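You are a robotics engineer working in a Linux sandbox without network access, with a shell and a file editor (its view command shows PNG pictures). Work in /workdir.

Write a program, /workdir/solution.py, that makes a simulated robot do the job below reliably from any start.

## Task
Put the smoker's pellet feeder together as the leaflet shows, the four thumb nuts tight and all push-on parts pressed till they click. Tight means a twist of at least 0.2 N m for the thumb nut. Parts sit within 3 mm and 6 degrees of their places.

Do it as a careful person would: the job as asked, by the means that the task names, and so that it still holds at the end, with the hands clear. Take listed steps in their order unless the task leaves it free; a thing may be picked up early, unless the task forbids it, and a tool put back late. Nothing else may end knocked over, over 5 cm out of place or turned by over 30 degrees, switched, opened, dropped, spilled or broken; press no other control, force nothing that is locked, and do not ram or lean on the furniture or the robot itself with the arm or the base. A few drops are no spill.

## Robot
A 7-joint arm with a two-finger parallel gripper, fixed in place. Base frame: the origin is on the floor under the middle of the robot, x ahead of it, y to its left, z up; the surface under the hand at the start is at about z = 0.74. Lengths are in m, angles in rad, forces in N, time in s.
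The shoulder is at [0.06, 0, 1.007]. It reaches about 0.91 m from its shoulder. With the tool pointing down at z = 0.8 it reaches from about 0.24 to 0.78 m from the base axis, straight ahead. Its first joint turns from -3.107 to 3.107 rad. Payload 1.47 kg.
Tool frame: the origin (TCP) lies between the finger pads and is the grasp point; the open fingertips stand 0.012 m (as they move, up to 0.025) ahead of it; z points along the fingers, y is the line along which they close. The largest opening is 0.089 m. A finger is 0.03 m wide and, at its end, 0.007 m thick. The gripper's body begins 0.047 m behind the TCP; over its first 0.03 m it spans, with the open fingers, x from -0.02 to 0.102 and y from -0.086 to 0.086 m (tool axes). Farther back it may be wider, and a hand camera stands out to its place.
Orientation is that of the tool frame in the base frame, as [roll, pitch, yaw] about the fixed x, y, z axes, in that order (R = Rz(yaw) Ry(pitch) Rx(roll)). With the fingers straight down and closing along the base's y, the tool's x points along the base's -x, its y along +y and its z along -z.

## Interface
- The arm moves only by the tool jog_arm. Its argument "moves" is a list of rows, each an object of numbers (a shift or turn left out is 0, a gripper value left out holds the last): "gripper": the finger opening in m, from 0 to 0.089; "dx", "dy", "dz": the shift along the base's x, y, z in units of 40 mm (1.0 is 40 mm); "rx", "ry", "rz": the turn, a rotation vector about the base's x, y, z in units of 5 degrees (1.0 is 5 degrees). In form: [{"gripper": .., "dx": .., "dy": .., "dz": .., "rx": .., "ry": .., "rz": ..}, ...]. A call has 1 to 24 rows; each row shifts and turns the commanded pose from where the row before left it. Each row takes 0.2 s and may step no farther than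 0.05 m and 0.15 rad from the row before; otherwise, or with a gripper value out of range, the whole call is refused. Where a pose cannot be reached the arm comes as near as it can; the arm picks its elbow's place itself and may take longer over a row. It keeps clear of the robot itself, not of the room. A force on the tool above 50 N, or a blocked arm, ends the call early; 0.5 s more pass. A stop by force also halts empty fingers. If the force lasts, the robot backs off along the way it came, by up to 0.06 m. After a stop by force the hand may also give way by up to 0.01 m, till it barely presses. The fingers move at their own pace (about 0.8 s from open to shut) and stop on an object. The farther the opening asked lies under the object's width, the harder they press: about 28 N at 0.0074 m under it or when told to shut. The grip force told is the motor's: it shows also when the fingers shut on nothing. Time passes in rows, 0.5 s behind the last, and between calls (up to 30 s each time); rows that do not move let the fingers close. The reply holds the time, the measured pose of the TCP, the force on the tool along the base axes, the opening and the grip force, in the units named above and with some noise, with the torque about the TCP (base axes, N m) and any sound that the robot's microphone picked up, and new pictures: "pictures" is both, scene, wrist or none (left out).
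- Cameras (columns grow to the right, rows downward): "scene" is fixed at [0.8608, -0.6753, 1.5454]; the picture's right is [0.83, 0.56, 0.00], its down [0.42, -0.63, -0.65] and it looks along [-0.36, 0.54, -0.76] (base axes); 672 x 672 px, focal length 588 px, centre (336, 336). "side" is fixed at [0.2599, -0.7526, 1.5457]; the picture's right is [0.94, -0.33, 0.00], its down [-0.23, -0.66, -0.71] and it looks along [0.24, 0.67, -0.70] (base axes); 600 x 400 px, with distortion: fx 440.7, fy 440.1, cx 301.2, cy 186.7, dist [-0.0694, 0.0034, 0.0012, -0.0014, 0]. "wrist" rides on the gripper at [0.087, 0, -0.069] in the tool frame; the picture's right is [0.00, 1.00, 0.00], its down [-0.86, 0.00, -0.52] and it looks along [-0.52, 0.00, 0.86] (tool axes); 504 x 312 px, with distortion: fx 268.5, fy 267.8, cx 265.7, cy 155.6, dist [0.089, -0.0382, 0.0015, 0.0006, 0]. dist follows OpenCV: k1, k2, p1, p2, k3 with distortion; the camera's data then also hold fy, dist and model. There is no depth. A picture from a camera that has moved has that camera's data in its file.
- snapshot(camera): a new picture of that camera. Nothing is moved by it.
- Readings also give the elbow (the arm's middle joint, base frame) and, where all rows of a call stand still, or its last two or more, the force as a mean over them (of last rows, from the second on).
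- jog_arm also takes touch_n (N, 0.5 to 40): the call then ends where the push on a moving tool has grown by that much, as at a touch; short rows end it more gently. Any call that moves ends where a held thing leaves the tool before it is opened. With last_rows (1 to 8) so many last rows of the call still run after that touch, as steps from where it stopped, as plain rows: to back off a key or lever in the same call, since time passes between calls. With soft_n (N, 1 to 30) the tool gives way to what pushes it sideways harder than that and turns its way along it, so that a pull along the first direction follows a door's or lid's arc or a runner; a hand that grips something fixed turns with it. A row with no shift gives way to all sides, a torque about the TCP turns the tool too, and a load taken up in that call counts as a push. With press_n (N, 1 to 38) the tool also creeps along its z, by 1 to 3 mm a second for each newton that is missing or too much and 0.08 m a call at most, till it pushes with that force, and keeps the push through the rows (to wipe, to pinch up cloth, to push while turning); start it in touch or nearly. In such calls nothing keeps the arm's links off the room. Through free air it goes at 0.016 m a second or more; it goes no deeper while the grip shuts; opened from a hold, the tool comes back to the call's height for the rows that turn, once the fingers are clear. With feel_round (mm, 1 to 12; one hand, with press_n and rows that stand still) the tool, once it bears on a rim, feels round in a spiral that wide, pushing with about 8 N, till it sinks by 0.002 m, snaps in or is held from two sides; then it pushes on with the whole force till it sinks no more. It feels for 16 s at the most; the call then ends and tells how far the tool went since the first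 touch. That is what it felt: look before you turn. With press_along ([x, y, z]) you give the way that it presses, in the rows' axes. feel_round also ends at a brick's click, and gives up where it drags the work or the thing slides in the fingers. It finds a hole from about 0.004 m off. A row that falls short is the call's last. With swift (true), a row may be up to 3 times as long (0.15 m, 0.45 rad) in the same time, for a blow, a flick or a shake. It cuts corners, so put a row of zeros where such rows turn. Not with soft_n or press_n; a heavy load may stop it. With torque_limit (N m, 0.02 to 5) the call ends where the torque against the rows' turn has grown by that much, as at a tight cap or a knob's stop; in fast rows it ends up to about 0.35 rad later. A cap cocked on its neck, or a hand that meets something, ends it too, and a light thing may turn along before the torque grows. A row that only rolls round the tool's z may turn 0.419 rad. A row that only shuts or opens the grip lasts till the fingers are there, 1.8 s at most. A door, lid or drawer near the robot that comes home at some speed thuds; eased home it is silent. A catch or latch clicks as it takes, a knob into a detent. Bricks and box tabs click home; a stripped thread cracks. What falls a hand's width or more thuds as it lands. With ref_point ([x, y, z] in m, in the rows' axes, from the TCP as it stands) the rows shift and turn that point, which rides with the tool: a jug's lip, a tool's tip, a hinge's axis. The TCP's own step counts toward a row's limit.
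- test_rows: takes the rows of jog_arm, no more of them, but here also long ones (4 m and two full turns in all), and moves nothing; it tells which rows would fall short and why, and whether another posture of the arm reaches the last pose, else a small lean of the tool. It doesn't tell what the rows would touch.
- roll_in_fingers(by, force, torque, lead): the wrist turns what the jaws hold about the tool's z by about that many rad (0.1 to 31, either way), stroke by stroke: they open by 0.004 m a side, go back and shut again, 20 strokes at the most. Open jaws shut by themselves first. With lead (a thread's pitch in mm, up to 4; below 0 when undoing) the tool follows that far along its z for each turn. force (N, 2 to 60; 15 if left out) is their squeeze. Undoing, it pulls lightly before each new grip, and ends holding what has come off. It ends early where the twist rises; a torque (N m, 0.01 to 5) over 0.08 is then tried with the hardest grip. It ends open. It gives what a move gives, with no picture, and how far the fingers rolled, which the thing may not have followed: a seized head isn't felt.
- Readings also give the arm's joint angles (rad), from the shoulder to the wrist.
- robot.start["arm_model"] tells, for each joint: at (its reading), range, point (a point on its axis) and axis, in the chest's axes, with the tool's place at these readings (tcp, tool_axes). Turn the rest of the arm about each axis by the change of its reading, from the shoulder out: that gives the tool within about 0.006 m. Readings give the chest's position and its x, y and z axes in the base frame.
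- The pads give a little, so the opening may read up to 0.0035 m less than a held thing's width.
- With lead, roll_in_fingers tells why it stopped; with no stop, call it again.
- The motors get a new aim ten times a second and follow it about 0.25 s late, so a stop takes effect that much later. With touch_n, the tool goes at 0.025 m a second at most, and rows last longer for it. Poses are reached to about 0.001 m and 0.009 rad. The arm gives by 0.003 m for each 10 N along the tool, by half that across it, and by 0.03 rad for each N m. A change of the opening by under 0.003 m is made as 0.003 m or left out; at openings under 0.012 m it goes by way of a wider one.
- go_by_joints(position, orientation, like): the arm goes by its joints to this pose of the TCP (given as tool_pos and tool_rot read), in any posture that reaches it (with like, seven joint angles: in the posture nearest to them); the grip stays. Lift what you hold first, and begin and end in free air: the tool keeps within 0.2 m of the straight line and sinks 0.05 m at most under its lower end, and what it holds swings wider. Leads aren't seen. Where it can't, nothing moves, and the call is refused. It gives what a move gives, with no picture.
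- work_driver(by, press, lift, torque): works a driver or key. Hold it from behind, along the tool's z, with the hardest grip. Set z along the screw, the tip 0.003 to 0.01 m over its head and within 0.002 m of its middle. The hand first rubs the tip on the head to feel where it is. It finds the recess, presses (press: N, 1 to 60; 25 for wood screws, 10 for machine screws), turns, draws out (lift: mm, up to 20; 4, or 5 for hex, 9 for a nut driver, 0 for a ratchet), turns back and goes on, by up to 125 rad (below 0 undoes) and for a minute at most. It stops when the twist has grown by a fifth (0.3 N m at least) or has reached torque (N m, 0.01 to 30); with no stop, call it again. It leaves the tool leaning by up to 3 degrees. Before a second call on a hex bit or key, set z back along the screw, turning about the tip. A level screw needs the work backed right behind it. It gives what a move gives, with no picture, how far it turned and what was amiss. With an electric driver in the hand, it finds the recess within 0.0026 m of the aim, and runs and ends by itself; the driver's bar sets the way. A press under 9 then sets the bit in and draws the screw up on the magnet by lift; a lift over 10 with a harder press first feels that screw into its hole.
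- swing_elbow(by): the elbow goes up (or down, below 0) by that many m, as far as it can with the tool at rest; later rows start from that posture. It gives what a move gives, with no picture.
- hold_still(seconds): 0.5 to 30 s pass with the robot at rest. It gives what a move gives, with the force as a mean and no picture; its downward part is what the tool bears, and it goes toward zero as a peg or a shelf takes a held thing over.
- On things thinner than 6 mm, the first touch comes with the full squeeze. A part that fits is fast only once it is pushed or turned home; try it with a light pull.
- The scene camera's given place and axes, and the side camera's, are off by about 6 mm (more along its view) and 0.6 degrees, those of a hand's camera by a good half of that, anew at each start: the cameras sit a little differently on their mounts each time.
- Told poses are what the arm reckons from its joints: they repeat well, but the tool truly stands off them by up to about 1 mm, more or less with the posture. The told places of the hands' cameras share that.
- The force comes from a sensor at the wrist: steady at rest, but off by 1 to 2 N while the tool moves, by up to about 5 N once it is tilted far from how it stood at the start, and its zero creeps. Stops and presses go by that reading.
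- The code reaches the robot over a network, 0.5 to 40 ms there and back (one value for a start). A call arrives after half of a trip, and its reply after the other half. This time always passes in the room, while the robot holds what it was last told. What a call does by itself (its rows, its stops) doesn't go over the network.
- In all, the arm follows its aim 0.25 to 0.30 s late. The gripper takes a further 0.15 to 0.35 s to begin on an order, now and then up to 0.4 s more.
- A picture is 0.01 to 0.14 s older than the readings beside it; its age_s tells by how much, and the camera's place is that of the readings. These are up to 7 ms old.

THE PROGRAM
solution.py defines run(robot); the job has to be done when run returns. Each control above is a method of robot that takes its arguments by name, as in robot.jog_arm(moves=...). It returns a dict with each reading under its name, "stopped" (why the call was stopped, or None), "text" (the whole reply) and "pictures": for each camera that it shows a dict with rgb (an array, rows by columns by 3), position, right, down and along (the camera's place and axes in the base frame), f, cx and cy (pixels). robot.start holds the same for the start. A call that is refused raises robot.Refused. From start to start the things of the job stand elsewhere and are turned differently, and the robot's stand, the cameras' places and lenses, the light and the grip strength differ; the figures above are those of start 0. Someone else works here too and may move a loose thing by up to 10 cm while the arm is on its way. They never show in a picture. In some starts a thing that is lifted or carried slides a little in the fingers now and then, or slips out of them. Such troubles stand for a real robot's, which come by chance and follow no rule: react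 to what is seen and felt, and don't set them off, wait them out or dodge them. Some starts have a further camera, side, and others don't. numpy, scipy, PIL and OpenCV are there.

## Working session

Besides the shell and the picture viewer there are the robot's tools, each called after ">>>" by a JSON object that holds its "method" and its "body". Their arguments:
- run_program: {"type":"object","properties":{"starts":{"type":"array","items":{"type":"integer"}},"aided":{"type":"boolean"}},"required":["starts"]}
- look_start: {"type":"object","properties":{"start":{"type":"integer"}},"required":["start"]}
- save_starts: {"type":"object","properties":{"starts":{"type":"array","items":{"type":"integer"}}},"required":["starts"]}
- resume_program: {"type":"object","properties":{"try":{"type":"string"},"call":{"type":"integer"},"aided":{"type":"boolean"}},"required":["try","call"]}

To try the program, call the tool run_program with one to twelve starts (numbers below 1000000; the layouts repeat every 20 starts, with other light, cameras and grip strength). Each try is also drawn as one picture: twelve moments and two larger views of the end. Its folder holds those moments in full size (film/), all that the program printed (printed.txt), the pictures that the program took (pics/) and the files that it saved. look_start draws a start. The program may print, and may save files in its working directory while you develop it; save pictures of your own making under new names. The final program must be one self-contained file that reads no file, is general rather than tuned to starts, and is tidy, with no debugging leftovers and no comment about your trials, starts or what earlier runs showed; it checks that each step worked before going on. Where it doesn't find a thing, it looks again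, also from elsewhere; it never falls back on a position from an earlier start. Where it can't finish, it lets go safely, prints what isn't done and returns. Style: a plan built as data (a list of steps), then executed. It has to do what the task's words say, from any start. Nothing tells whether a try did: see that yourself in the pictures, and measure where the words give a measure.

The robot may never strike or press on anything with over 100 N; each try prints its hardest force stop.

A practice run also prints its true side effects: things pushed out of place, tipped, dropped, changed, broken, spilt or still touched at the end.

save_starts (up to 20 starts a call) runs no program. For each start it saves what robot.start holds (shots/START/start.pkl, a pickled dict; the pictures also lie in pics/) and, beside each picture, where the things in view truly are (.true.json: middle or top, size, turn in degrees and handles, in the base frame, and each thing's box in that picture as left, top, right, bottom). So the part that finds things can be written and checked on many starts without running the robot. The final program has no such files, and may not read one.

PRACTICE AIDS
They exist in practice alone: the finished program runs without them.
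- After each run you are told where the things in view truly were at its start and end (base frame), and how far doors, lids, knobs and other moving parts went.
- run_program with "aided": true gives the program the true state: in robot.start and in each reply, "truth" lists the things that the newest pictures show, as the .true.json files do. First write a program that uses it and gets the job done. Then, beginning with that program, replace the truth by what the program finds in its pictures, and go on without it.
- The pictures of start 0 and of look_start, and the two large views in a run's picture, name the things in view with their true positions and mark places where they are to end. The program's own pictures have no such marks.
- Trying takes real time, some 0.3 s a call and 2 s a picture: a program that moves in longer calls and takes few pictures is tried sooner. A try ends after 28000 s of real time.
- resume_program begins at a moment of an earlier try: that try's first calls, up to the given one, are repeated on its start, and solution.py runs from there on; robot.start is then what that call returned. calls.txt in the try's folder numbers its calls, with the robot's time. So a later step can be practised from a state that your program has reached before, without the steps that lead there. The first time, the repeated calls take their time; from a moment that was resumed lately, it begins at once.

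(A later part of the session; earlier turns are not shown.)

```bash
cd /workdir; wc -l src/*.py dev/*.py; cat src/a_geometry.py src/b_parts.py
```

```text
   158 src/a_geometry.py
   169 src/b_parts.py
   243 src/c_vision.py
   135 src/d_search.py
   149 src/e_planning.py
   117 src/f_arm.py
   480 src/g_job.py
    48 dev/bundle.py
    28 dev/cam.py
  1459 dev/core.py
    71 dev/debug.py
    27 dev/fitbase.py
    57 dev/fitparts.py
   101 dev/geo.py
    16 dev/leaf.py
    58 dev/lib0.py
   115 dev/lib1.py
    13 dev/mont.py
    23 dev/paints.py
    10 dev/t1.py
    11 dev/t2.py
    20 dev/t3.py
    14 dev/t4.py
    14 dev/t5.py
    67 dev/tl.py
  3603 total
"""Assembles the smoker's pellet feeder in the order of its leaflet.

Everything is found in pictures of the wrist camera, by matching models of the parts to edges
and colours. Lengths are in mm and angles in degrees; a pose is a 4x4 matrix.
"""
import itertools
from dataclasses import dataclass, field

import cv2
import numpy as np
from numpy.lib.stride_tricks import sliding_window_view
from scipy.spatial import ConvexHull
from scipy.spatial.transform import Rotation

norm, inv = np.linalg.norm, np.linalg.inv
UP = np.array([0.0, 0.0, 1.0])


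# ---------------------------------------------------------------- poses

def pose(at=(0, 0, 0), turn=(0, 0, 0)):
    """The pose with this origin and this rotation vector."""
    T = np.eye(4)
    T[:3, :3] = Rotation.from_rotvec(turn, degrees=True).as_matrix()
    T[:3, 3] = at
    return T


def spin(angle):
    return pose(turn=(0, 0, angle))


def apply(T, points):
    return np.asarray(points) @ T[:3, :3].T + T[:3, 3]


def shifted(T, by):
    T = T.copy()
    T[:3, 3] += by
    return T


def turned(T, turn, about):
    return pose(about, turn) @ shifted(T, -np.asarray(about))


def turn_between(A, B):
    return Rotation.from_matrix(B[:3, :3] @ A[:3, :3].T).as_rotvec(degrees=True)


def angle_between(a, b):
    return np.degrees(np.arctan2(norm(np.cross(a, b)), a @ b))


def lean_of(T):
    return angle_between(T[:3, 2], UP)


def heading(v):
    return np.degrees(np.arctan2(v[1], v[0]))


def unit(v):
    return v / (norm(v, axis=-1, keepdims=True) + 1e-12)


# ---------------------------------------------------------------- shapes
# A solid is a stack of rings of points: an array of rings by points by 3.

def lathe(profile, at=(0, 0)):
    sides = int(np.clip(2 * round(max(r for r, _ in profile) * 0.6), 12, 32))
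    a = (np.arange(sides) + 0.5) * 2 * np.pi / sides
    return np.array([np.c_[at[0] + r * np.cos(a), at[1] + r * np.sin(a), np.full(sides, z)]
                     for r, z in profile])


def rod(radius, z, at=(0, 0)):
    return lathe([(0, z[0]), (radius, z[0]), (radius, z[1]), (0, z[1])], at)


def tube(inner, outer, z, at=(0, 0)):
    return lathe([(inner, z[0]), (outer, z[0]), (outer, z[1]), (inner, z[1]), (inner, z[0])], at)


def box(x, y, z):
    rim = np.array([(x[0], y[0]), (x[1], y[0]), (x[1], y[1]), (x[0], y[1])], float)
    middle = np.tile(rim.mean(0), (4, 1))
    return np.array([np.c_[ring, np.full(4, h)]
                     for ring, h in ((middle, z[0]), (rim, z[0]), (rim, z[1]), (middle, z[1]))])


def bar(section, x):
    """A section in y and z, drawn out along x."""
    return np.array([np.c_[np.full(len(section), end), np.array(section, float)] for end in x])


def spokes(solid, count, first=0):
    return [apply(spin(first + 360 * k / count), solid) for k in range(count)]


class Shape:
    """A mesh of coloured solids, with its edges and with points strewn over its skin."""

    def __init__(self, grain=3.0, **solids):
        points, quads, paints = [], [], []
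        for paint, group in solids.items():
            for solid in group:
                rings, sides = solid.shape[:2]
                i = np.arange(rings * sides).reshape(rings, sides) + sum(map(len, points))
                j = np.roll(i, -1, axis=1)
                points.append(solid.reshape(-1, 3))
                quads.append(np.stack([i[:-1], j[:-1], j[1:], i[1:]], -1).reshape(-1, 4))
                paints += [list(PAINTS).index(paint)] * len(quads[-1])
        self.points, self.quads = np.vstack(points), np.vstack(quads)
        corners = self.points[self.quads]
        normals = np.cross(corners[:, 2] - corners[:, 0], corners[:, 3] - corners[:, 1])
        self.normals = unit(normals)
        triangles = np.vstack([corners[:, [0, 1, 2]], corners[:, [0, 2, 3]]])
        areas = norm(np.cross(*(triangles[:, 1:] - triangles[:, :1]).swapaxes(0, 1)), axis=1) / 2
        self.triangles = triangles[areas > 1e-3]
        self.find_edges()

        chance = np.random.default_rng(0)
        pick = chance.choice(len(areas), int(areas.sum() / grain ** 2), p=areas / areas.sum())
        self.skin = np.einsum("ij,ijk->ik", chance.dirichlet((1, 1, 1), len(pick)), triangles[pick])
        self.skin_paints = np.tile(paints, 2)[pick]
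        self.skin_normals = self.normals[pick % len(self.quads)]
        along = np.vstack([np.linspace(a, b, 2 + int(norm(b - a) / grain))
                           for a, b in self.points[self.edges[self.sharp]]])
        cloud = np.vstack([along, self.skin])
        self.cloud = cloud[np.unique(np.round(cloud / grain), axis=0, return_index=True)[1]]
        self.middle = self.skin.mean(0)
        self.radius = norm(self.points - self.middle, axis=1).max()

    def find_edges(self):
        faces = {}
        for face, quad in enumerate(self.quads):
            for a, b in zip(quad, np.roll(quad, -1)):
                if norm(self.points[a] - self.points[b]) > 1e-3:
                    faces.setdefault((min(a, b), max(a, b)), []).append(face)
        self.edges = np.array(list(faces))
        self.sides = left, right = np.array([(f[0], f[-1]) for f in faces.values()]).T
        self.sharp = (left == right) | ((self.normals[left] * self.normals[right]).sum(1) < 0.8)



    def rests(self, period):
        """The poses in which it is likely to come to rest on a level, one of each sort."""
        planes = ConvexHull(self.points - self.middle).equations
        feet = planes[:, :3] * -planes[:, 3:]
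        planes = planes[(feet @ planes[:, :3].T + planes[:, 3] < 0.05).all(1)]
        rests, downs = [], []
        for *down, depth in planes[np.argsort(-planes[:, 3])]:
            if depth > planes[:, 3].max() - 16 and all(other @ down < 0.92 for other in downs):
                T = pose(turn=Rotation.align_vectors([-UP], [down])[0].as_rotvec(degrees=True))
                rests.append(shifted(T, -apply(T, self.points)[:, 2].min() * UP))
                downs += [apply(spin(turn), down) for turn in range(0, 360, period or 15)]
        return rests
# ---------------------------------------------------------------- the parts

# Mean and spread of a paint's brightness, redness and yellowness, as logarithms of their
# ratios to those of the table.
PAINTS = {
    "wood": ((0.0, 0.0, 0.0), (0.3, 0.04, 0.06)),
    "dark": ((-0.55, -0.12, -0.23), (0.3, 0.04, 0.06)),
    "iron": ((-0.75, -0.03, -0.1), (0.25, 0.04, 0.06)),
    "steel": ((0.0, -0.12, -0.2), (0.4, 0.05, 0.07)),
    "white": ((0.25, -0.1, -0.17), (0.3, 0.04, 0.06)),
    "red": ((-0.55, 0.45, -0.15), (0.35, 0.15, 0.08)),
    "orange": ((-0.25, 0.33, 0.2), (0.35, 0.1, 0.14)),
    "brass": ((-0.2, 0.08, 0.47), (0.4, 0.08, 0.2)),
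    "green": ((-0.5, -0.3, 0.05), (0.35, 0.12, 0.06)),
    "blue": ((-0.55, -0.2, -0.3), (0.35, 0.08, 0.08)),
}
BOTH = (-1, 1)


@dataclass
class Grip:
    """Where the pads take a part."""
    at: tuple               # a point between the pads
    width: float
    depth: float            # how far the fingertips reach past that point
    across: float = None    # direction of the width about the part's z; None where it is round
    cost: float = 0.0


@dataclass(eq=False)
class Kind:
    name: str
    shape: Shape
    period: float = 360     # it looks alike after this turn about its z; 0 if it is round
    grips: tuple = ()
    stand: np.ndarray = field(default_factory=pose)     # its pose over the table as laid out


HOUSING = Kind("housing", Shape(
    grain=5,
    dark=[box((-169.7, 169.7), (-71.7, 71.7), (0, 9.2)),
          tube(30.5, 34, (9.2, 16.2), (-128, 0)),
          box((43, 61), (-5.6, 5.6), (9.2, 67)),
          *[box((43, 61), (5.6 * s, 20 * s), (9.2, 78)) for s in BOTH],
          *[box((-90, -80), (6 * s, 9 * s), (60, 76.5)) for s in BOTH]],
    steel=[tube(5.2, 11, (9.2, 43), (-152, 54)),
           bar([(-20.5, 66), (-19.5, 59), (-13, 50), (-4, 47), (4, 47), (13, 50), (19.5, 59),
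                (20.5, 66), (0, 55)], (-95, 43)),
           *[box((-78, 43), (19 * s, 47 * s), (67.5, 68)) for s in BOTH],
           *[rod(2.9, (68, 83.5), (-58, 36 * s)) for s in BOTH],
           *[rod(2.9, (9.2, 25.3), (128, 58 * s)) for s in BOTH],
           *[rod(1.9, (78, 85), (52, 13.5 * s)) for s in BOTH]],
    white=[box((-60, 40), (-68, -51.7), (9.2, 9.4))]))
LEAFLET = Kind("leaflet", Shape(grain=10, white=[
    bar([(0, 4), (150, 264)], (-210, 210)), bar([(0, 3), (205, 3)], (-210, 210))]))
BOARD = Kind("board", Shape(grain=6, wood=[
    box((-60, 60), (-95, 95), (0, 12)), tube(5.5, 11, (12, 30), (0, 60))]))
CRADLE = Kind("cradle", Shape(grain=5, wood=[
    box((-90, 90), (-24, 24), (0, 8)),
    *[box((x - 4, x + 4), (6 * s, 16 * s), (8, 31)) for x in (-78, 65) for s in BOTH]]))

POT = Kind("fire pot", Shape(
    steel=[lathe([(0, 0), (30, 0), (30, 42), (27.8, 42), (27.8, 3), (0, 3)])]),
    0, [Grip((0, 0, 31), 60, 9)])
IGNITER = Kind("igniter", Shape(
    grain=2, white=[rod(8, (30, 53.5))], steel=[rod(5, (0, 30))]),
    0, [Grip((0, 0, 45), 16, 9)], pose((0, 0, 12)))
GRATE = Kind("burn grate", Shape(
    iron=[tube(20.6, 26, (0, 8)), rod(6, (0, 57)), *spokes(box((6, 20.6), (-2, 2), (0, 8)), 8)]),
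    45, [Grip((0, 0, 50), 12, 9), Grip((0, 0, 35), 12, 9, cost=10)])
AUGER = Kind("auger", Shape(steel=[
    rod(5, (-83, 83)), rod(9.1, (43.1, 46.3)),
    *[apply(pose((0, 0, 21.6 * k - 56.6), (-12.5, 7.3, 0)), rod(16.1, (-1, 1))) for k in range(5)]]),
    360, [Grip((0, 0, -2.5), 32, 3)], pose((0, 0, 29), (0, 90, 0)))
CAP = Kind("bearing cap", Shape(
    grain=2, white=[box((-9, 9), (-20, 20), (0, 18))],
    dark=[lathe([(2.4, 18.1), (0, 18.1)], (0, 13.5 * s)) for s in BOTH]),
    180, [Grip((0, 0, 9), 40, 6, 90), Grip((0, 0, 9), 18, 6, 0, cost=5)])
COVER = Kind("trough cover", Shape(grain=4, red=[
    bar([(-47, 0), (-47, 2), (-22.3, 2), (-22.3, 26.5), (22.3, 26.5), (22.3, 2), (47, 2), (47, 0),
         (20.3, 0), (20.3, 24.5), (-20.3, 24.5), (-20.3, 0)], (-58, 58)),
    tube(16.3, 20, (26.5, 37.5), (32, 0)),
    *[lathe([(3.8, 2.1), (0, 2.1)], (-40, 36 * s)) for s in BOTH]]),
    360, [Grip((0, 0, 17), 44.6, 9, 90),
          *[Grip((32, 0, 35), 40, 7.5, a, cost=15 + abs(a) / 3) for a in (0, -15, 15)]])
NUT = Kind("thumb nut", Shape(
    grain=2, brass=[lathe([(0, 0), (7, 0), (7, 27), (13, 27), (13, 37.3), (0, 37.3)])]),
    0, [Grip((0, 0, 33), 26, 5)], pose((0, 0, 12)))
MOTOR = Kind("gear motor", Shape(
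    grain=4, blue=[box((-24, 24), (-21, 21), (3.5, 78))],
    steel=[box((-25, 25), (-70, 70), (0, 3.5)),
           lathe([(21, 78), (21, 104), (28, 104), (28, 108), (25, 108), (25, 110), (0, 110)]),
           rod(2.9, (110, 125.5)), apply(pose((0, 0, 63), (0, -90, 0)), rod(5, (24, 46.3)))],
    dark=[lathe([(3.6, 3.6), (0, 3.6)], (0, 58 * s)) for s in BOTH]),
    360, [Grip((0, 0, 106), 56, 10), Grip((0, 0, 62), 42, 10, 90, cost=30)])
CLIP = Kind("coupling clip", Shape(grain=2, orange=[
    bar([(-11, 0), (-11, 13), (-7.2, 20), (7.2, 20), (11, 13), (11, 0), (5.7, 0), (5.7, 13.3),
         (-5.7, 13.3), (-5.7, 0)], (-16, 16))]),
    180, [Grip((0, 0, 9), 22, 6, 90), Grip((0, 0, 10), 32, 6, 0, cost=20)])
FAN = Kind("cooling fan", Shape(grain=2, white=[
    rod(7, (0, 19.5)), *spokes(bar([(-3.8, 2.1), (3.8, 7.1)], (6, 22.6)), 6)]),
    60, [Grip((0, 0, 15), 14, 5), *[Grip((0, 0, 4.6), 45, 4, a, cost=30) for a in (0, 60, 120)]])
COWL = Kind("fan cowl", Shape(green=[
    tube(25.2, 28, (0, 32)), *spokes(box((0, 25.2), (-1.5, 1.5), (29, 32)), 6)]),
    60, [Grip((0, 0, 18), 56, 11)])
THROAT = Kind("feed throat", Shape(steel=[
    lathe([(12.8, 0), (15, 0), (15, 8), (19.2, 8), (29, 36), (29, 52), (27.1, 52), (27.1, 36),
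           (23, 36), (12.8, 8), (12.8, 0)])]),
    0, [Grip((0, 0, 44), 58, 9)])
GUARD = Kind("finger guard", Shape(grain=2, brass=[
    tube(21.9, 25.6, (0, 4.7)), rod(6.5, (0, 33)),
    *spokes(box((6, 22), (-1.5, 1.5), (0.7, 4)), 6)]),
    60, [Grip((0, 0, 26), 13, 6), Grip((0, 0, 2.4), 51, 4, cost=30)])


@dataclass(eq=False)
class Thing:
    kind: Kind
    pose: np.ndarray
    score: float = 0.0
    place: np.ndarray = None    # once it is fitted: where it belongs, in the housing's frame

    @property
    def shape(self):
        return self.kind.shape

    @property
    def middle(self):
        return apply(self.pose, self.shape.middle)

    @property
    def foot(self):
        return apply(self.pose, self.shape.points)[:, 2].min()

    @property
    def top(self):
        return apply(self.pose, self.shape.points)[:, 2].max()

    @property
    def plumb(self):
        """Whether it has the side up that it has when laid out."""
        return angle_between(self.pose[2, :3], self.kind.stand[2, :3]) < 4

    def at(self, T):
        return Thing(self.kind, T)


# ---------------------------------------------------------------- the hand

def fingertip(opening):
    """How far the fingertips stand ahead of the TCP; they swing on links."""
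    return np.sqrt(55 ** 2 - (opening / 2 - 9) ** 2) - 30


def hand_boxes(opening):
    """Boxes round the hand in the tool frame: their low corners and their high corners."""
    half, tip = opening / 2, fingertip(opening)
    finger = [((-15, 15), (half, half + 8), (tip - 18, tip)),
              ((-15, 15), (half, half + 16), (tip - 42, tip - 18)),
              ((-17, 17), (half - 2, half + 34), (-47, tip - 42))]
    boxes = finger + [(x, (-y[1], -y[0]), z) for x, y, z in finger] + [
        ((-20, 28), (-half - 45, half + 45), (-77, -47)),
        ((-38, 38), (-60, 60), (-140, -77)),
        ((28, 105), (-17, 17), (-120, -48)),
        ((-62, -30), (-25, 25), (-155, -95)),
        ((-46, 46), (-46, 46), (-250, -140))]
    return np.array(boxes, float).transpose(2, 0, 1)
```

```bash
cd /workdir; cat src/c_vision.py
```

```text
# ---------------------------------------------------------------- vision

DIRECTIONS = 8          # edge directions that are told apart
UNSEEN = 0.3            # what a point scores where the picture doesn't show it
# How far a pose may be off along and about x, y and z:
SLIDE = np.array([20, 20, 0, 0, 0, 20.0])       # of a thing that stands on a known level
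FREE = np.array([20, 20, 4, 5, 5, 20.0])        # of one that has fallen


class Camera:
    """The wrist camera: its lens, its pose in the tool frame, and how it sees the table."""

    def __init__(self, picture, tool):
        self.focal = np.array([picture["f"], picture.get("fy", picture["f"])])
        self.centre = np.array([picture["cx"], picture["cy"]])
        self.dist = np.array(picture.get("dist", [0] * 5), float)
        axes = np.array([picture["right"], picture["down"], picture["along"]]).T
        told = pose(np.array(picture["position"]) * 1000,
                    Rotation.from_matrix(axes).as_rotvec(degrees=True))
        self.mount = inv(tool) @ told
        self.table_tone = np.zeros(3)


class View:
    """One picture, with the pose and the opening of the hand that took it."""

    def __init__(self, camera, rgb, tool, opening):
        self.camera, self.tool, self.opening = camera, tool, opening
        self.rgb = rgb.astype(np.float32)
        self.size = np.array(rgb.shape[1::-1])
        soft = np.log(cv2.GaussianBlur(self.rgb, (0, 0), 0.7) + 15)
        self.tone = np.dstack([soft.mean(2), soft[..., 0] - soft[..., 1],
                               soft[..., 1] - soft[..., 2]])
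        gx, gy = (cv2.Sobel(soft, cv2.CV_32F, *d) / 8 for d in ((1, 0), (0, 1)))
        self.grain = np.dstack([(gx * gx - gy * gy).sum(2), (2 * gx * gy).sum(2)])
        self.maps = None
        self.carried = []       # what the hand holds; it hides things as the fingers do

    @property
    def pose(self):
        return self.tool @ self.camera.mount

    def project(self, points):
        q = apply(inv(self.pose), points)
        x, y = (q[..., i] / np.maximum(q[..., 2], 1.0) for i in (0, 1))
        r2 = np.minimum(x * x + y * y, 2.0)
        k1, k2, p1, p2, k3 = self.camera.dist
        g = 1 + r2 * (k1 + r2 * (k2 + r2 * k3))
        bent = np.stack([x * g + 2 * p1 * x * y + p2 * (r2 + 2 * x * x),
                         y * g + 2 * p2 * x * y + p1 * (r2 + 2 * y * y)], -1)
        return bent * self.camera.focal + self.camera.centre

    def on_level(self, pixels, z):
        """The points at height z that these pixels show."""
        flat = (np.asarray(pixels, float) - self.camera.centre) / self.camera.focal
        rays = cv2.undistortPoints(flat.reshape(-1, 1, 2), np.eye(3), self.camera.dist)
        rays = np.c_[rays[:, 0], np.ones(len(rays))] @ self.pose[:3, :3].T
        eye = self.pose[:3, 3]
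        points = eye + rays * ((z - eye[2]) / np.minimum(rays[:, 2:], -0.05))
        return points.reshape(flat.shape[:-1] + (3,))

    def frames(self, points, border=4):
        pixels = self.project(points)
        return ((pixels > border) & (pixels < self.size - 1 - border)).all(-1)

    def size_of(self, length, at):
        return length * self.camera.focal[0] / norm(at - self.pose[:3, 3])

    def merit(self, point):
        """1 for a point in the middle of the picture, less toward its border."""
        return 1 - 0.6 * (np.abs(2 * self.project(point) / self.size - 1) ** 2).max()

    def behind_fingers(self, points):
        low, high = (corner[:6] for corner in hand_boxes(self.opening))
        eye = self.camera.mount[:3, 3]
        rays = (apply(inv(self.tool), points) - eye)[:, None] + 1e-9
        a, b = (low - 1.5 - eye) / rays, (high + 1.5 - eye) / rays
        enters, leaves = np.minimum(a, b).max(2), np.maximum(a, b).min(2)
        return ((enters < leaves) & (enters < 1) & (leaves > 0)).any(1)

    def shows(self, points, things):
        """Which points are in the picture, hidden neither by the fingers nor by these things."""
        shown = self.frames(points) & ~self.behind_fingers(points)
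        eye = self.pose[:3, 3]
        for thing in (*things, *self.carried):
            rays = points - eye
            past = norm(np.cross(unit(rays), thing.middle - eye), axis=1)
            near = np.flatnonzero(shown & (past < thing.shape.radius))
            if len(near):
                corners = apply(thing.pose, thing.shape.triangles) - eye
                shown[near] = ~pierces(rays[near], corners)
        return shown

    def outline(self, thing, others=(), step=2.0):
        """Points on the thing's visible edges, their pixels and the edges' normals there."""
        shape = thing.shape
        eye = apply(inv(thing.pose), self.pose[:3, 3])
        facing = (shape.normals * (shape.points[shape.quads[:, 0]] - eye)).sum(1) < 0
        drawn = shape.sharp | (facing[shape.sides[0]] != facing[shape.sides[1]])
        a, b = apply(thing.pose, shape.points[shape.edges[drawn].T])
        lengths = np.minimum(norm(self.project(b) - self.project(a), axis=1), 600) / step
        ends = np.cumsum(lengths)
        marks = np.arange(0.5, ends[-1])
        k = np.searchsorted(ends, marks)
        along = b[k] - a[k]
        points = a[k] + along * ((ends[k] - marks) / lengths[k])[:, None]
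        shown = self.shows(points, [thing, *others])
        points, along = points[shown], along[shown]
        pixels = self.project(points)
        tangents = unit(self.project(points + 1e-3 * along) - pixels)
        return points, pixels, tangents[:, ::-1] * (-1, 1)

    def edge_offsets(self, pixels, normals, reach):
        """How far along each normal the picture has an edge, and how clear that edge is."""
        s = np.arange(-reach - 1, reach + 1.01, 0.5)
        profile = 0
        for aside in (-1, 0, 1):
            origin = pixels + aside * normals[:, ::-1] * (1, -1)
            grid = (origin[:, None] + normals[:, None] * s[:, None]).astype(np.float32)
            profile += cv2.remap(self.rgb, grid, None, cv2.INTER_CUBIC,
                                 borderMode=cv2.BORDER_REPLICATE) / 3
        slope = norm(profile[:, 2:] - profile[:, :-2], axis=2)
        before, here, after, s = slope[:, :-2], slope[:, 1:-1], slope[:, 2:], s[2:-2]
        merit = ((here >= after) & (here > before)) * np.minimum(here, 25)
        best = np.arange(len(pixels)), (merit * np.exp(-0.5 * (s / reach / 0.6) ** 2)).argmax(1)
        a, b, c = before[best], here[best], after[best]
        offsets = s[best[1]] + 0.25 * np.clip((a - c) / (a - 2 * b + c - 1e-9), -1, 1)
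        return offsets, np.clip((merit[best] - 4) / 16, 0, 1)

    def evidence(self):
        """Maps from 0 to 1: one of edges for each direction, then one for each paint."""
        if self.maps is None:
            maps = []
            for angle in np.arange(DIRECTIONS) * 2 * np.pi / DIRECTIONS:
                power = np.maximum(self.grain @ np.float32([np.cos(angle), np.sin(angle)]), 0)
                maps.append(power / (power + 0.06 ** 2))
            tone = self.tone - self.camera.table_tone
            likes = [np.exp(-0.5 * (((tone - mean) / spread) ** 2).sum(2) / 2)
                     for mean, spread in PAINTS.values()]
            maps += [like / (like + likes[0] + 0.1) for like in likes]
            self.maps = np.float32(maps)
            glare = (self.rgb[..., :2] > 240).all(2) & (self.rgb[..., 2] > 215)
            for paint in ("brass", "steel"):
                self.maps[DIRECTIONS + list(PAINTS).index(paint), glare] = 0.7
            self.maps[:, self.finger_mask()] = UNSEEN
        return self.maps

    def finger_mask(self):
        mask = np.zeros(self.size[::-1], np.uint8)
        for ends in hand_boxes(self.opening).transpose(1, 2, 0)[:6]:
            corners = self.project(apply(self.tool, list(itertools.product(*ends))))
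            cv2.fillConvexPoly(mask, cv2.convexHull(np.int32(corners)), 1)
        return mask > 0

    def template(self, thing, others=()):
        """What the picture should show of a thing: rows of map, row and column, for its
        edges and for its paint."""
        _, pixels, normals = self.outline(thing, others)
        directions = np.round(np.arctan2(normals[:, 1], normals[:, 0]) / np.pi * DIRECTIONS)
        shape, eye = thing.shape, apply(inv(thing.pose), self.pose[:3, 3])
        # Faces that look up count most, since the sides are tinted by the table and in shade.
        weights = np.abs((shape.skin_normals * unit(shape.skin - eye)).sum(1)) * (
            0.4 + 0.6 * np.abs(shape.skin_normals @ thing.pose[2, :3]))
        picks = np.flatnonzero(weights > np.arange(len(weights)) * 0.618 % 1)[:400]
        picks = picks[self.shows(apply(thing.pose, shape.skin[picks]), [thing, *others])]
        spots = self.project(apply(thing.pose, shape.skin[picks]))
        return [np.c_[maps, np.round(at[:, ::-1])].astype(int) for maps, at in (
            (directions % DIRECTIONS, pixels), (shape.skin_paints[picks] + DIRECTIONS, spots))]


def pierces(rays, corners):
    """Which rays from the origin pass through one of these triangles short of their ends."""
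    walls = np.cross(corners, np.roll(corners, -1, axis=1))
    volume = (walls[:, 0] * corners[:, 2]).sum(1)
    walls = np.float32(walls * np.sign(volume)[:, None, None])
    a, b, c = (np.float32(rays) @ walls[:, i].T for i in range(3))
    short = np.float32(1 - 0.6 / norm(rays, axis=1, keepdims=True))
    return ((a > 0) & (b > 0) & (c > 0) & ((a + b + c) * short > np.abs(volume))).any(1)


def fit(things, views, spread, others=(), reaches=(4, 3, 2, 1.5), axes=np.eye(3), calibrate=False):
    """The motion that lays the edges of these things, as one body, on those in the views.

    spread tells how far the body may be off along and about the axes. With calibrate, the
    camera's mount is corrected as well.
    """
    spread = np.r_[spread, np.array([5, 5, 5, 0.5, 0.5, 0.5]) * calibrate]
    pivot, motion, total = things[0].middle, np.eye(4), np.zeros(12)
    for reach in reaches:
        body = [thing.at(motion @ thing.pose) for thing in things]
        rows = []
        for view, thing in itertools.product(views, body):
            blockers = [other for other in (*body, *others) if other is not thing]
            points, pixels, normals = view.outline(thing, blockers)
            if len(points):
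                pull = np.transpose([((view.project(points + 0.01 * e) - pixels) * normals).sum(1)
                                     for e in np.eye(3)]) / 0.01
                lever = np.radians(np.cross(points - pivot, pull))
                swing = np.radians(np.cross(points - view.pose[:3, 3], pull))
                rows.append(np.column_stack([
                    pull @ axes, lever @ axes, -pull @ view.pose[:3, :3],
                    -swing @ view.pose[:3, :3], *view.edge_offsets(pixels, normals, reach)]))
        if not rows:
            break
        rows = np.vstack(rows)
        J, offsets, clear, step = rows[:, :12] * spread, rows[:, 12], rows[:, 13], np.zeros(12)
        for scale in (1, 0.5, 0.25, 0.25, 0.25):
            weights = clear / (1 + ((offsets - J @ step) / (reach * scale)) ** 2)
            step = np.linalg.solve(J.T @ (J * weights[:, None]) + np.eye(12),
                                   J.T @ (weights * offsets) - total)
        total += step
        step *= spread
        motion = shifted(turned(motion, axes @ step[3:6], pivot), axes @ step[:3])
        pivot = pivot + axes @ step[:3]
        if calibrate:
            views[0].camera.mount = views[0].camera.mount @ pose(step[6:9], step[9:])
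    return motion


def likeness(thing, views, others=()):
    """How well the views show the thing's edges, and its paint, where it is taken to be."""
    edges, paint = [np.full(20, UNSEEN)], [np.full(10, UNSEEN)]
    for view in views:
        for values, rows in zip((edges, paint), view.template(thing, others)):
            values.append(view.evidence()[tuple(rows.T)])
    return np.array([np.concatenate(edges).mean(), np.concatenate(paint).mean()])


def slide(thing, view, reach, others=()):
    """The thing shifted over the table to where its template suits the view best."""
    maps = np.pad(view.evidence(), [(0, 0), (reach, reach), (reach, reach)],
                  constant_values=UNSEEN)
    windows = sliding_window_view(maps, (2 * reach + 1,) * 2, axis=(1, 2))
    match = 1
    for rows in view.template(thing, others):
        rows = rows[::len(rows) // 200 + 1]
        match = match * (windows[tuple(rows.T)].sum(0) + 10 * UNSEEN) / (len(rows) + 10)
    by = np.array(np.unravel_index(match.argmax(), match.shape))[::-1] - reach
    middle = thing.middle
    by = view.on_level(view.project(middle) + by, middle[2]) - middle
    return Thing(thing.kind, shifted(thing.pose, by), float(np.sqrt(match.max())))
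```

```bash
cd /workdir; cat src/d_search.py src/e_planning.py
```

```text
# ---------------------------------------------------------------- searching

CELL = 8        # of the grid in which footprints are compared
GREYS = {list(PAINTS).index(paint) for paint in ("dark", "iron", "steel", "white", "blue")}


def in_work_zone(place):
    return place[0] > 220 and abs(place[1]) < 620 and norm(place[:2]) < 1000


def footprint(thing):
    return set(map(tuple, np.round(apply(thing.pose, thing.shape.cloud)[:, :2] / CELL)))


def overlap(a, b):
    """Whether two things would take up the same place on the table."""
    cells = footprint(a), footprint(b)
    return len(cells[0] & cells[1]) > 0.3 * min(map(len, cells))


def cloud_of(things):
    return np.vstack([np.zeros((0, 3))] + [apply(t.pose, t.shape.cloud) for t in things])


def seeds(sample, views, known, most):
    """Places where the views show a patch of the sample's paint and size that no known thing
    accounts for, each with the view that shows it best."""
    paints = set(sample.shape.skin_paints)
    akin = paints | GREYS if paints & GREYS else paints
    girth = np.sqrt(len(footprint(sample)) * CELL ** 2 / np.pi)
    found = []
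    for view in views:
        clue = view.evidence()[np.array(list(paints)) + DIRECTIONS].max(0) * ~view.finger_mask()
        for thing in known:
            if akin & set(thing.shape.skin_paints):
                outline = view.project(cloud_of([thing]))
                cv2.fillConvexPoly(clue, cv2.convexHull(np.int32(outline)), 0)
        size = view.size_of(girth, view.on_level(view.size / 2, sample.middle[2]))
        inner, outer = (cv2.GaussianBlur(clue, (0, 0), k * size, borderType=cv2.BORDER_CONSTANT)
                        for k in (0.35, 1))
        clue = inner - 1.3 * outer
        for row, column in np.argwhere((clue == cv2.dilate(clue, np.ones((9, 9)))) & (clue > 0.04)):
            place = view.on_level((column, row), sample.middle[2])
            if in_work_zone(place):
                found.append((-clue[row, column] * view.merit(place), place, view))
    kept = []
    for _, place, view in sorted(found, key=lambda seed: seed[0]):
        if all(norm(place - other) > 0.7 * sample.shape.radius for other, _ in kept):
            kept.append((place, view))
    return kept[:most]


def match_near(thing, view, views, known, reach):
    """The thing, turned any way and shifted by up to reach, as it suits the views best."""
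    def turn_and_slide(start, turns, pixels):
        tries = [slide(start.at(turned(start.pose, turn * UP, start.middle)), view,
                       int(pixels + 3), known) for turn in turns]
        return max(tries, key=lambda t: t.score)

    period = thing.kind.period if abs(thing.pose[2, 2]) > 0.998 else 360
    step, pixels = np.clip(900 / thing.shape.radius, 10, 15), view.size_of(reach, thing.middle)
    rough = [turn_and_slide(thing, np.arange(0, max(period, 1), step), pixels)]
    if period == 360:
        rough.append(turn_and_slide(rough[0], [180], pixels / 2))
    found = []
    for thing in rough:
        for finer in (2, 4):
            thing = turn_and_slide(thing, (0, -step / finer, step / finer), pixels / finer ** 2)
        found.append(polish(thing, views, known))
    return best_of(found)


def match_loosely(thing, view, views, known, reach):
    """As match_near, but the thing may also lean and stand higher if that suits much better."""
    level = match_near(thing, view, views, known, reach)
    free = polish(level, views, known, FREE, (6, 4, 3, 2, 1.5))
    return free if free.score > level.score + 0.05 else level


def polish(thing, views, others, spread=SLIDE, reaches=(4, 3, 2, 1.5)):
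    """The thing fitted to the views that show it, with its score."""
    skin = apply(thing.pose, thing.shape.skin[:100])
    views = [view for view in views if view.frames(skin).mean() > 0.1]
    thing = thing.at(fit([thing], views, spread, others, reaches) @ thing.pose)
    edges, paint = likeness(thing, views, others)
    thing.score = edges ** 0.65 * paint ** 0.35
    return thing


def best_of(things):
    return max(things, key=lambda thing: thing.score, default=None)


def hunt(sample, views, known, most):
    """Where things that stand like the sample seem to be, the likeliest first."""
    found = []
    for place, view in seeds(sample, views, known, most):
        thing = sample.at(shifted(sample.pose, place - sample.middle))
        for _ in range(3):      # a template holds only near the place that it was drawn for
            place = thing.middle
            thing = match_near(thing, view, views, known, 0.6 * sample.shape.radius)
            if norm(thing.middle - place) < 30:
                break
        if in_work_zone(thing.pose[:3, 3]):
            found.append(thing)
    kept = []
    for thing in sorted(found, key=lambda t: -t.score):
        if not any(overlap(thing, other) for other in kept):
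            kept.append(thing)
    return kept


def hunt_fallen(kind, views, known, table):
    """Where a part seems to be that may lie on any side, on the table or on other things."""
    cloud, found = cloud_of(known), []
    rests = [Thing(kind, shifted(T, table * UP)) for T in kind.shape.rests(kind.period)]
    for place, view in seeds(rests[0], views, known, 3):
        pixel = view.project(place)
        for rest in rests:
            for rise in range(140, -1, -4):
                place = view.on_level(pixel, rest.middle[2] + rise)
                ground = cloud[norm(cloud[:, :2] - place[:2], axis=1) < 4, 2].max(initial=table)
                if ground >= table + rise:
                    break
            place = view.on_level(pixel, rest.middle[2] + min(ground - table, rise + 4))
            found.append(match_loosely(rest.at(shifted(rest.pose, place - rest.middle)), view,
                                       views, known, 0.6 * kind.shape.radius))
    return found


def nearest_alike(thing, near):
    """Of the poses in which the thing looks the same, the one turned least from this one."""
    period = thing.kind.period or 0.25
    twist = heading((inv(thing.pose) @ near)[:3, 0])
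    return thing.pose @ spin(period * round(twist / period))
# ---------------------------------------------------------------- planning moves

SHOULDER = np.array([60.0, 0.0, 1007.0])
REACH = 636             # greatest stretch that is planned with
DOWN = pose(turn=(0, 180, 0))
TILTS = (0, -10, 10, -17, 17, -25, 25, -35, 35, -45, 45, -55, 55)
ROOM_TO_TAKE, ROOM_TO_LEAVE = 14, 9     # how much wider than a part the fingers open


def hand_pose(at, yaw, tilt=0):
    """Fingers down, turned by yaw, and tilted about the line along which they close."""
    return pose(at) @ spin(yaw) @ pose(turn=(0, -tilt, 0)) @ DOWN


def backed(tool, by):
    return tool @ pose((0, 0, -by))


def stretch(tool):
    """The distance that upper arm and forearm have to span for this pose."""
    wrist = backed(tool, 247)[:3, 3] - SHOULDER
    along = wrist @ tool[:3, 2]
    return np.hypot(along, norm(wrist - along * tool[:3, 2]) - 76)


def within_reach(tool):
    while stretch(tool) > REACH:
        tool = shifted(tool, 3 * unit((SHOULDER - tool[:3, 3]) * (1, 1, 0)))
    return tool


def yaw_and_lean(tool):
    """The yaw as the wrist reaches it without passing its stop, and the lean left over."""
    M = tool @ DOWN
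    middle = heading(tool[:3, 3] - SHOULDER) + 180
    yaw = heading((M[0, 0] + M[1, 1], M[1, 0] - M[0, 1]))
    return middle + (yaw - middle + 180) % 360 - 180, turn_between(np.eye(4), spin(-yaw) @ M)


def wrist_roll(tool):
    return yaw_and_lean(tool)[0] - heading(tool[:3, 3] - SHOULDER) - 180


def looking_at(point, yaw, tilt, distance, mount):
    """The pose of the hand from which its camera looks at a point."""
    tool = hand_pose((0, 0, 0), yaw, tilt)
    return within_reach(shifted(tool, point - apply(tool @ mount, (0, 0, distance))))


def lowest(tool, boxes):
    low, high = boxes
    return tool[2, 3] + np.minimum(low * tool[2, :3], high * tool[2, :3]).sum(1).min()


def clearance(tool, boxes, cloud, enough=25):
    """The least distance between boxes in the tool frame and a cloud of points."""
    low, high = boxes
    points = apply(inv(tool), cloud)
    points = points[((points > low.min(0) - enough) & (points < high.max(0) + enough)).all(1), None]
    gaps = np.maximum(np.maximum(low - points, points - high), 0)
    return np.sqrt((gaps ** 2).sum(2).min(initial=enough ** 2))


def route(start, start_yaw, goal, boxes, cloud, ceiling):
    """Poses that lead across from above the start to above the goal, with the boxes higher
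    than the ceiling and clear of the cloud."""
    (_, lean), (goal_yaw, goal_lean) = yaw_and_lean(start), yaw_and_lean(goal)
    ends = np.r_[start[:3, 3], start_yaw, lean], np.r_[goal[:3, 3], goal_yaw, goal_lean]
    count = 2 + int(max(norm(ends[1][:3] - ends[0][:3]) / 38, abs(goal_yaw - start_yaw) / 7.5))
    line = [pose(p[:3]) @ spin(p[3]) @ pose(turn=p[4:]) @ DOWN for p in np.linspace(*ends, count)]
    for height in ceiling + np.arange(0, 200, 15):
        path = [within_reach(shifted(T, UP * max(0, height - lowest(T, boxes)))) for T in line]
        if all(clearance(T, boxes, cloud) > 12 for T in path):
            break
    return path


@dataclass
class Grasp:
    """A way to take a part, and the pose in which it is then set down."""
    width: float
    hold: np.ndarray        # the part's pose in the tool frame
    goal: np.ndarray
    cost: float = 0.0
    to_seat: bool = True    # else it only turns the part, on the table


def ways_to_take(thing):
    """Poses of the hand on a thing as it rests, each with its grip and tilt."""
    axis, foot = thing.pose[:3, 2], thing.foot
    for tilt, grip in itertools.product(TILTS, thing.kind.grips):
        if grip.across is not None:
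            across = (thing.pose @ spin(grip.across))[:3, 0]
            yaws = heading(across) + np.array([90, -90]) if abs(across[2]) < 0.3 else ()
        elif abs(axis[2]) > 0.99:
            yaws = range(0, 360, 15)
        else:
            yaws = heading(axis) + np.array([0, 180])
        at = apply(thing.pose, grip.at)
        # A tilted pad reaches down with one corner, so that corner is moved toward the part.
        sine, cosine = np.sin(np.radians(tilt)), np.cos(np.radians(tilt))
        past = (min(grip.depth, at[2] - foot - 2) - 15 * (1 - abs(sine)) * abs(sine)) / cosine
        offset = pose((-15 * sine, 0, past - fingertip(grip.width)))
        for yaw in yaws:
            yield hand_pose(at, yaw, tilt) @ offset, grip, tilt


def awkwardness(tool, opening, cloud, table, way_out):
    """How little a pose of the open hand is to be wished for; infinite if it won't do."""
    lean, roll = angle_between(tool[:3, 2], -UP), abs(wrist_roll(tool))
    boxes, far = hand_boxes(opening), max(stretch(tool), stretch(shifted(tool, 30 * UP)))
    if lean > 56 or roll > 170 - lean or far > REACH or lowest(tool, boxes) < table + 1:
        return np.inf
    room = min(clearance(shifted(tool, way_out * k), boxes, cloud) for k in (2, 20, 45))
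    return 40 / room + lean / 10 + roll / 90 + max(0, far - 615) / 5 if room > 2.5 else np.inf


def plan_grasp(thing, goals, others, table):
    """The best way to take the thing to one of the goals, or None."""
    cloud, own = cloud_of(others), cloud_of([thing])
    here, there = (cloud[norm(cloud - p, axis=1) < 250] for p in (thing.middle, goals[0][:3, 3]))
    best, leaving = Grasp(0, None, None, np.inf), {}
    for tool, grip, tilt in ways_to_take(thing):
        cost, opening = grip.cost + 4 * bool(tilt) + abs(tilt) / 3, grip.width + ROOM_TO_TAKE
        if cost + 3 > best.cost or clearance(tool, hand_boxes(opening), own) < 0.5:
            continue
        cost += awkwardness(tool, opening, here, table, -tool[:3, 2])
        hold = inv(tool) @ thing.pose
        for goal in goals if cost < best.cost else ():
            end = goal @ inv(hold)
            key = tuple(np.round(end, 2).flat)
            if key not in leaving:
                leaving[key] = awkwardness(end, grip.width + ROOM_TO_LEAVE, there, table, UP)
            total = cost + leaving[key] + abs(wrist_roll(end) - wrist_roll(tool)) / 90
            if total < best.cost:
                best = Grasp(grip.width, hold, goal, total)
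    return best if best.width else None


def free_spot(thing, others, table):
    """A place on the table, near the thing and easy to reach, with room all round."""
    cloud = cloud_of(others)[::5, :2]

    def drawback(spot):
        room = norm(cloud - spot[:2], axis=1).min() - thing.shape.radius
        return norm(spot - thing.middle) + 20 * max(0, 110 - room)

    return min((apply(spin(angle), (far, 0, table)) for far in range(400, 661, 20)
                for angle in range(-48, 49, 3)), key=drawback)
```

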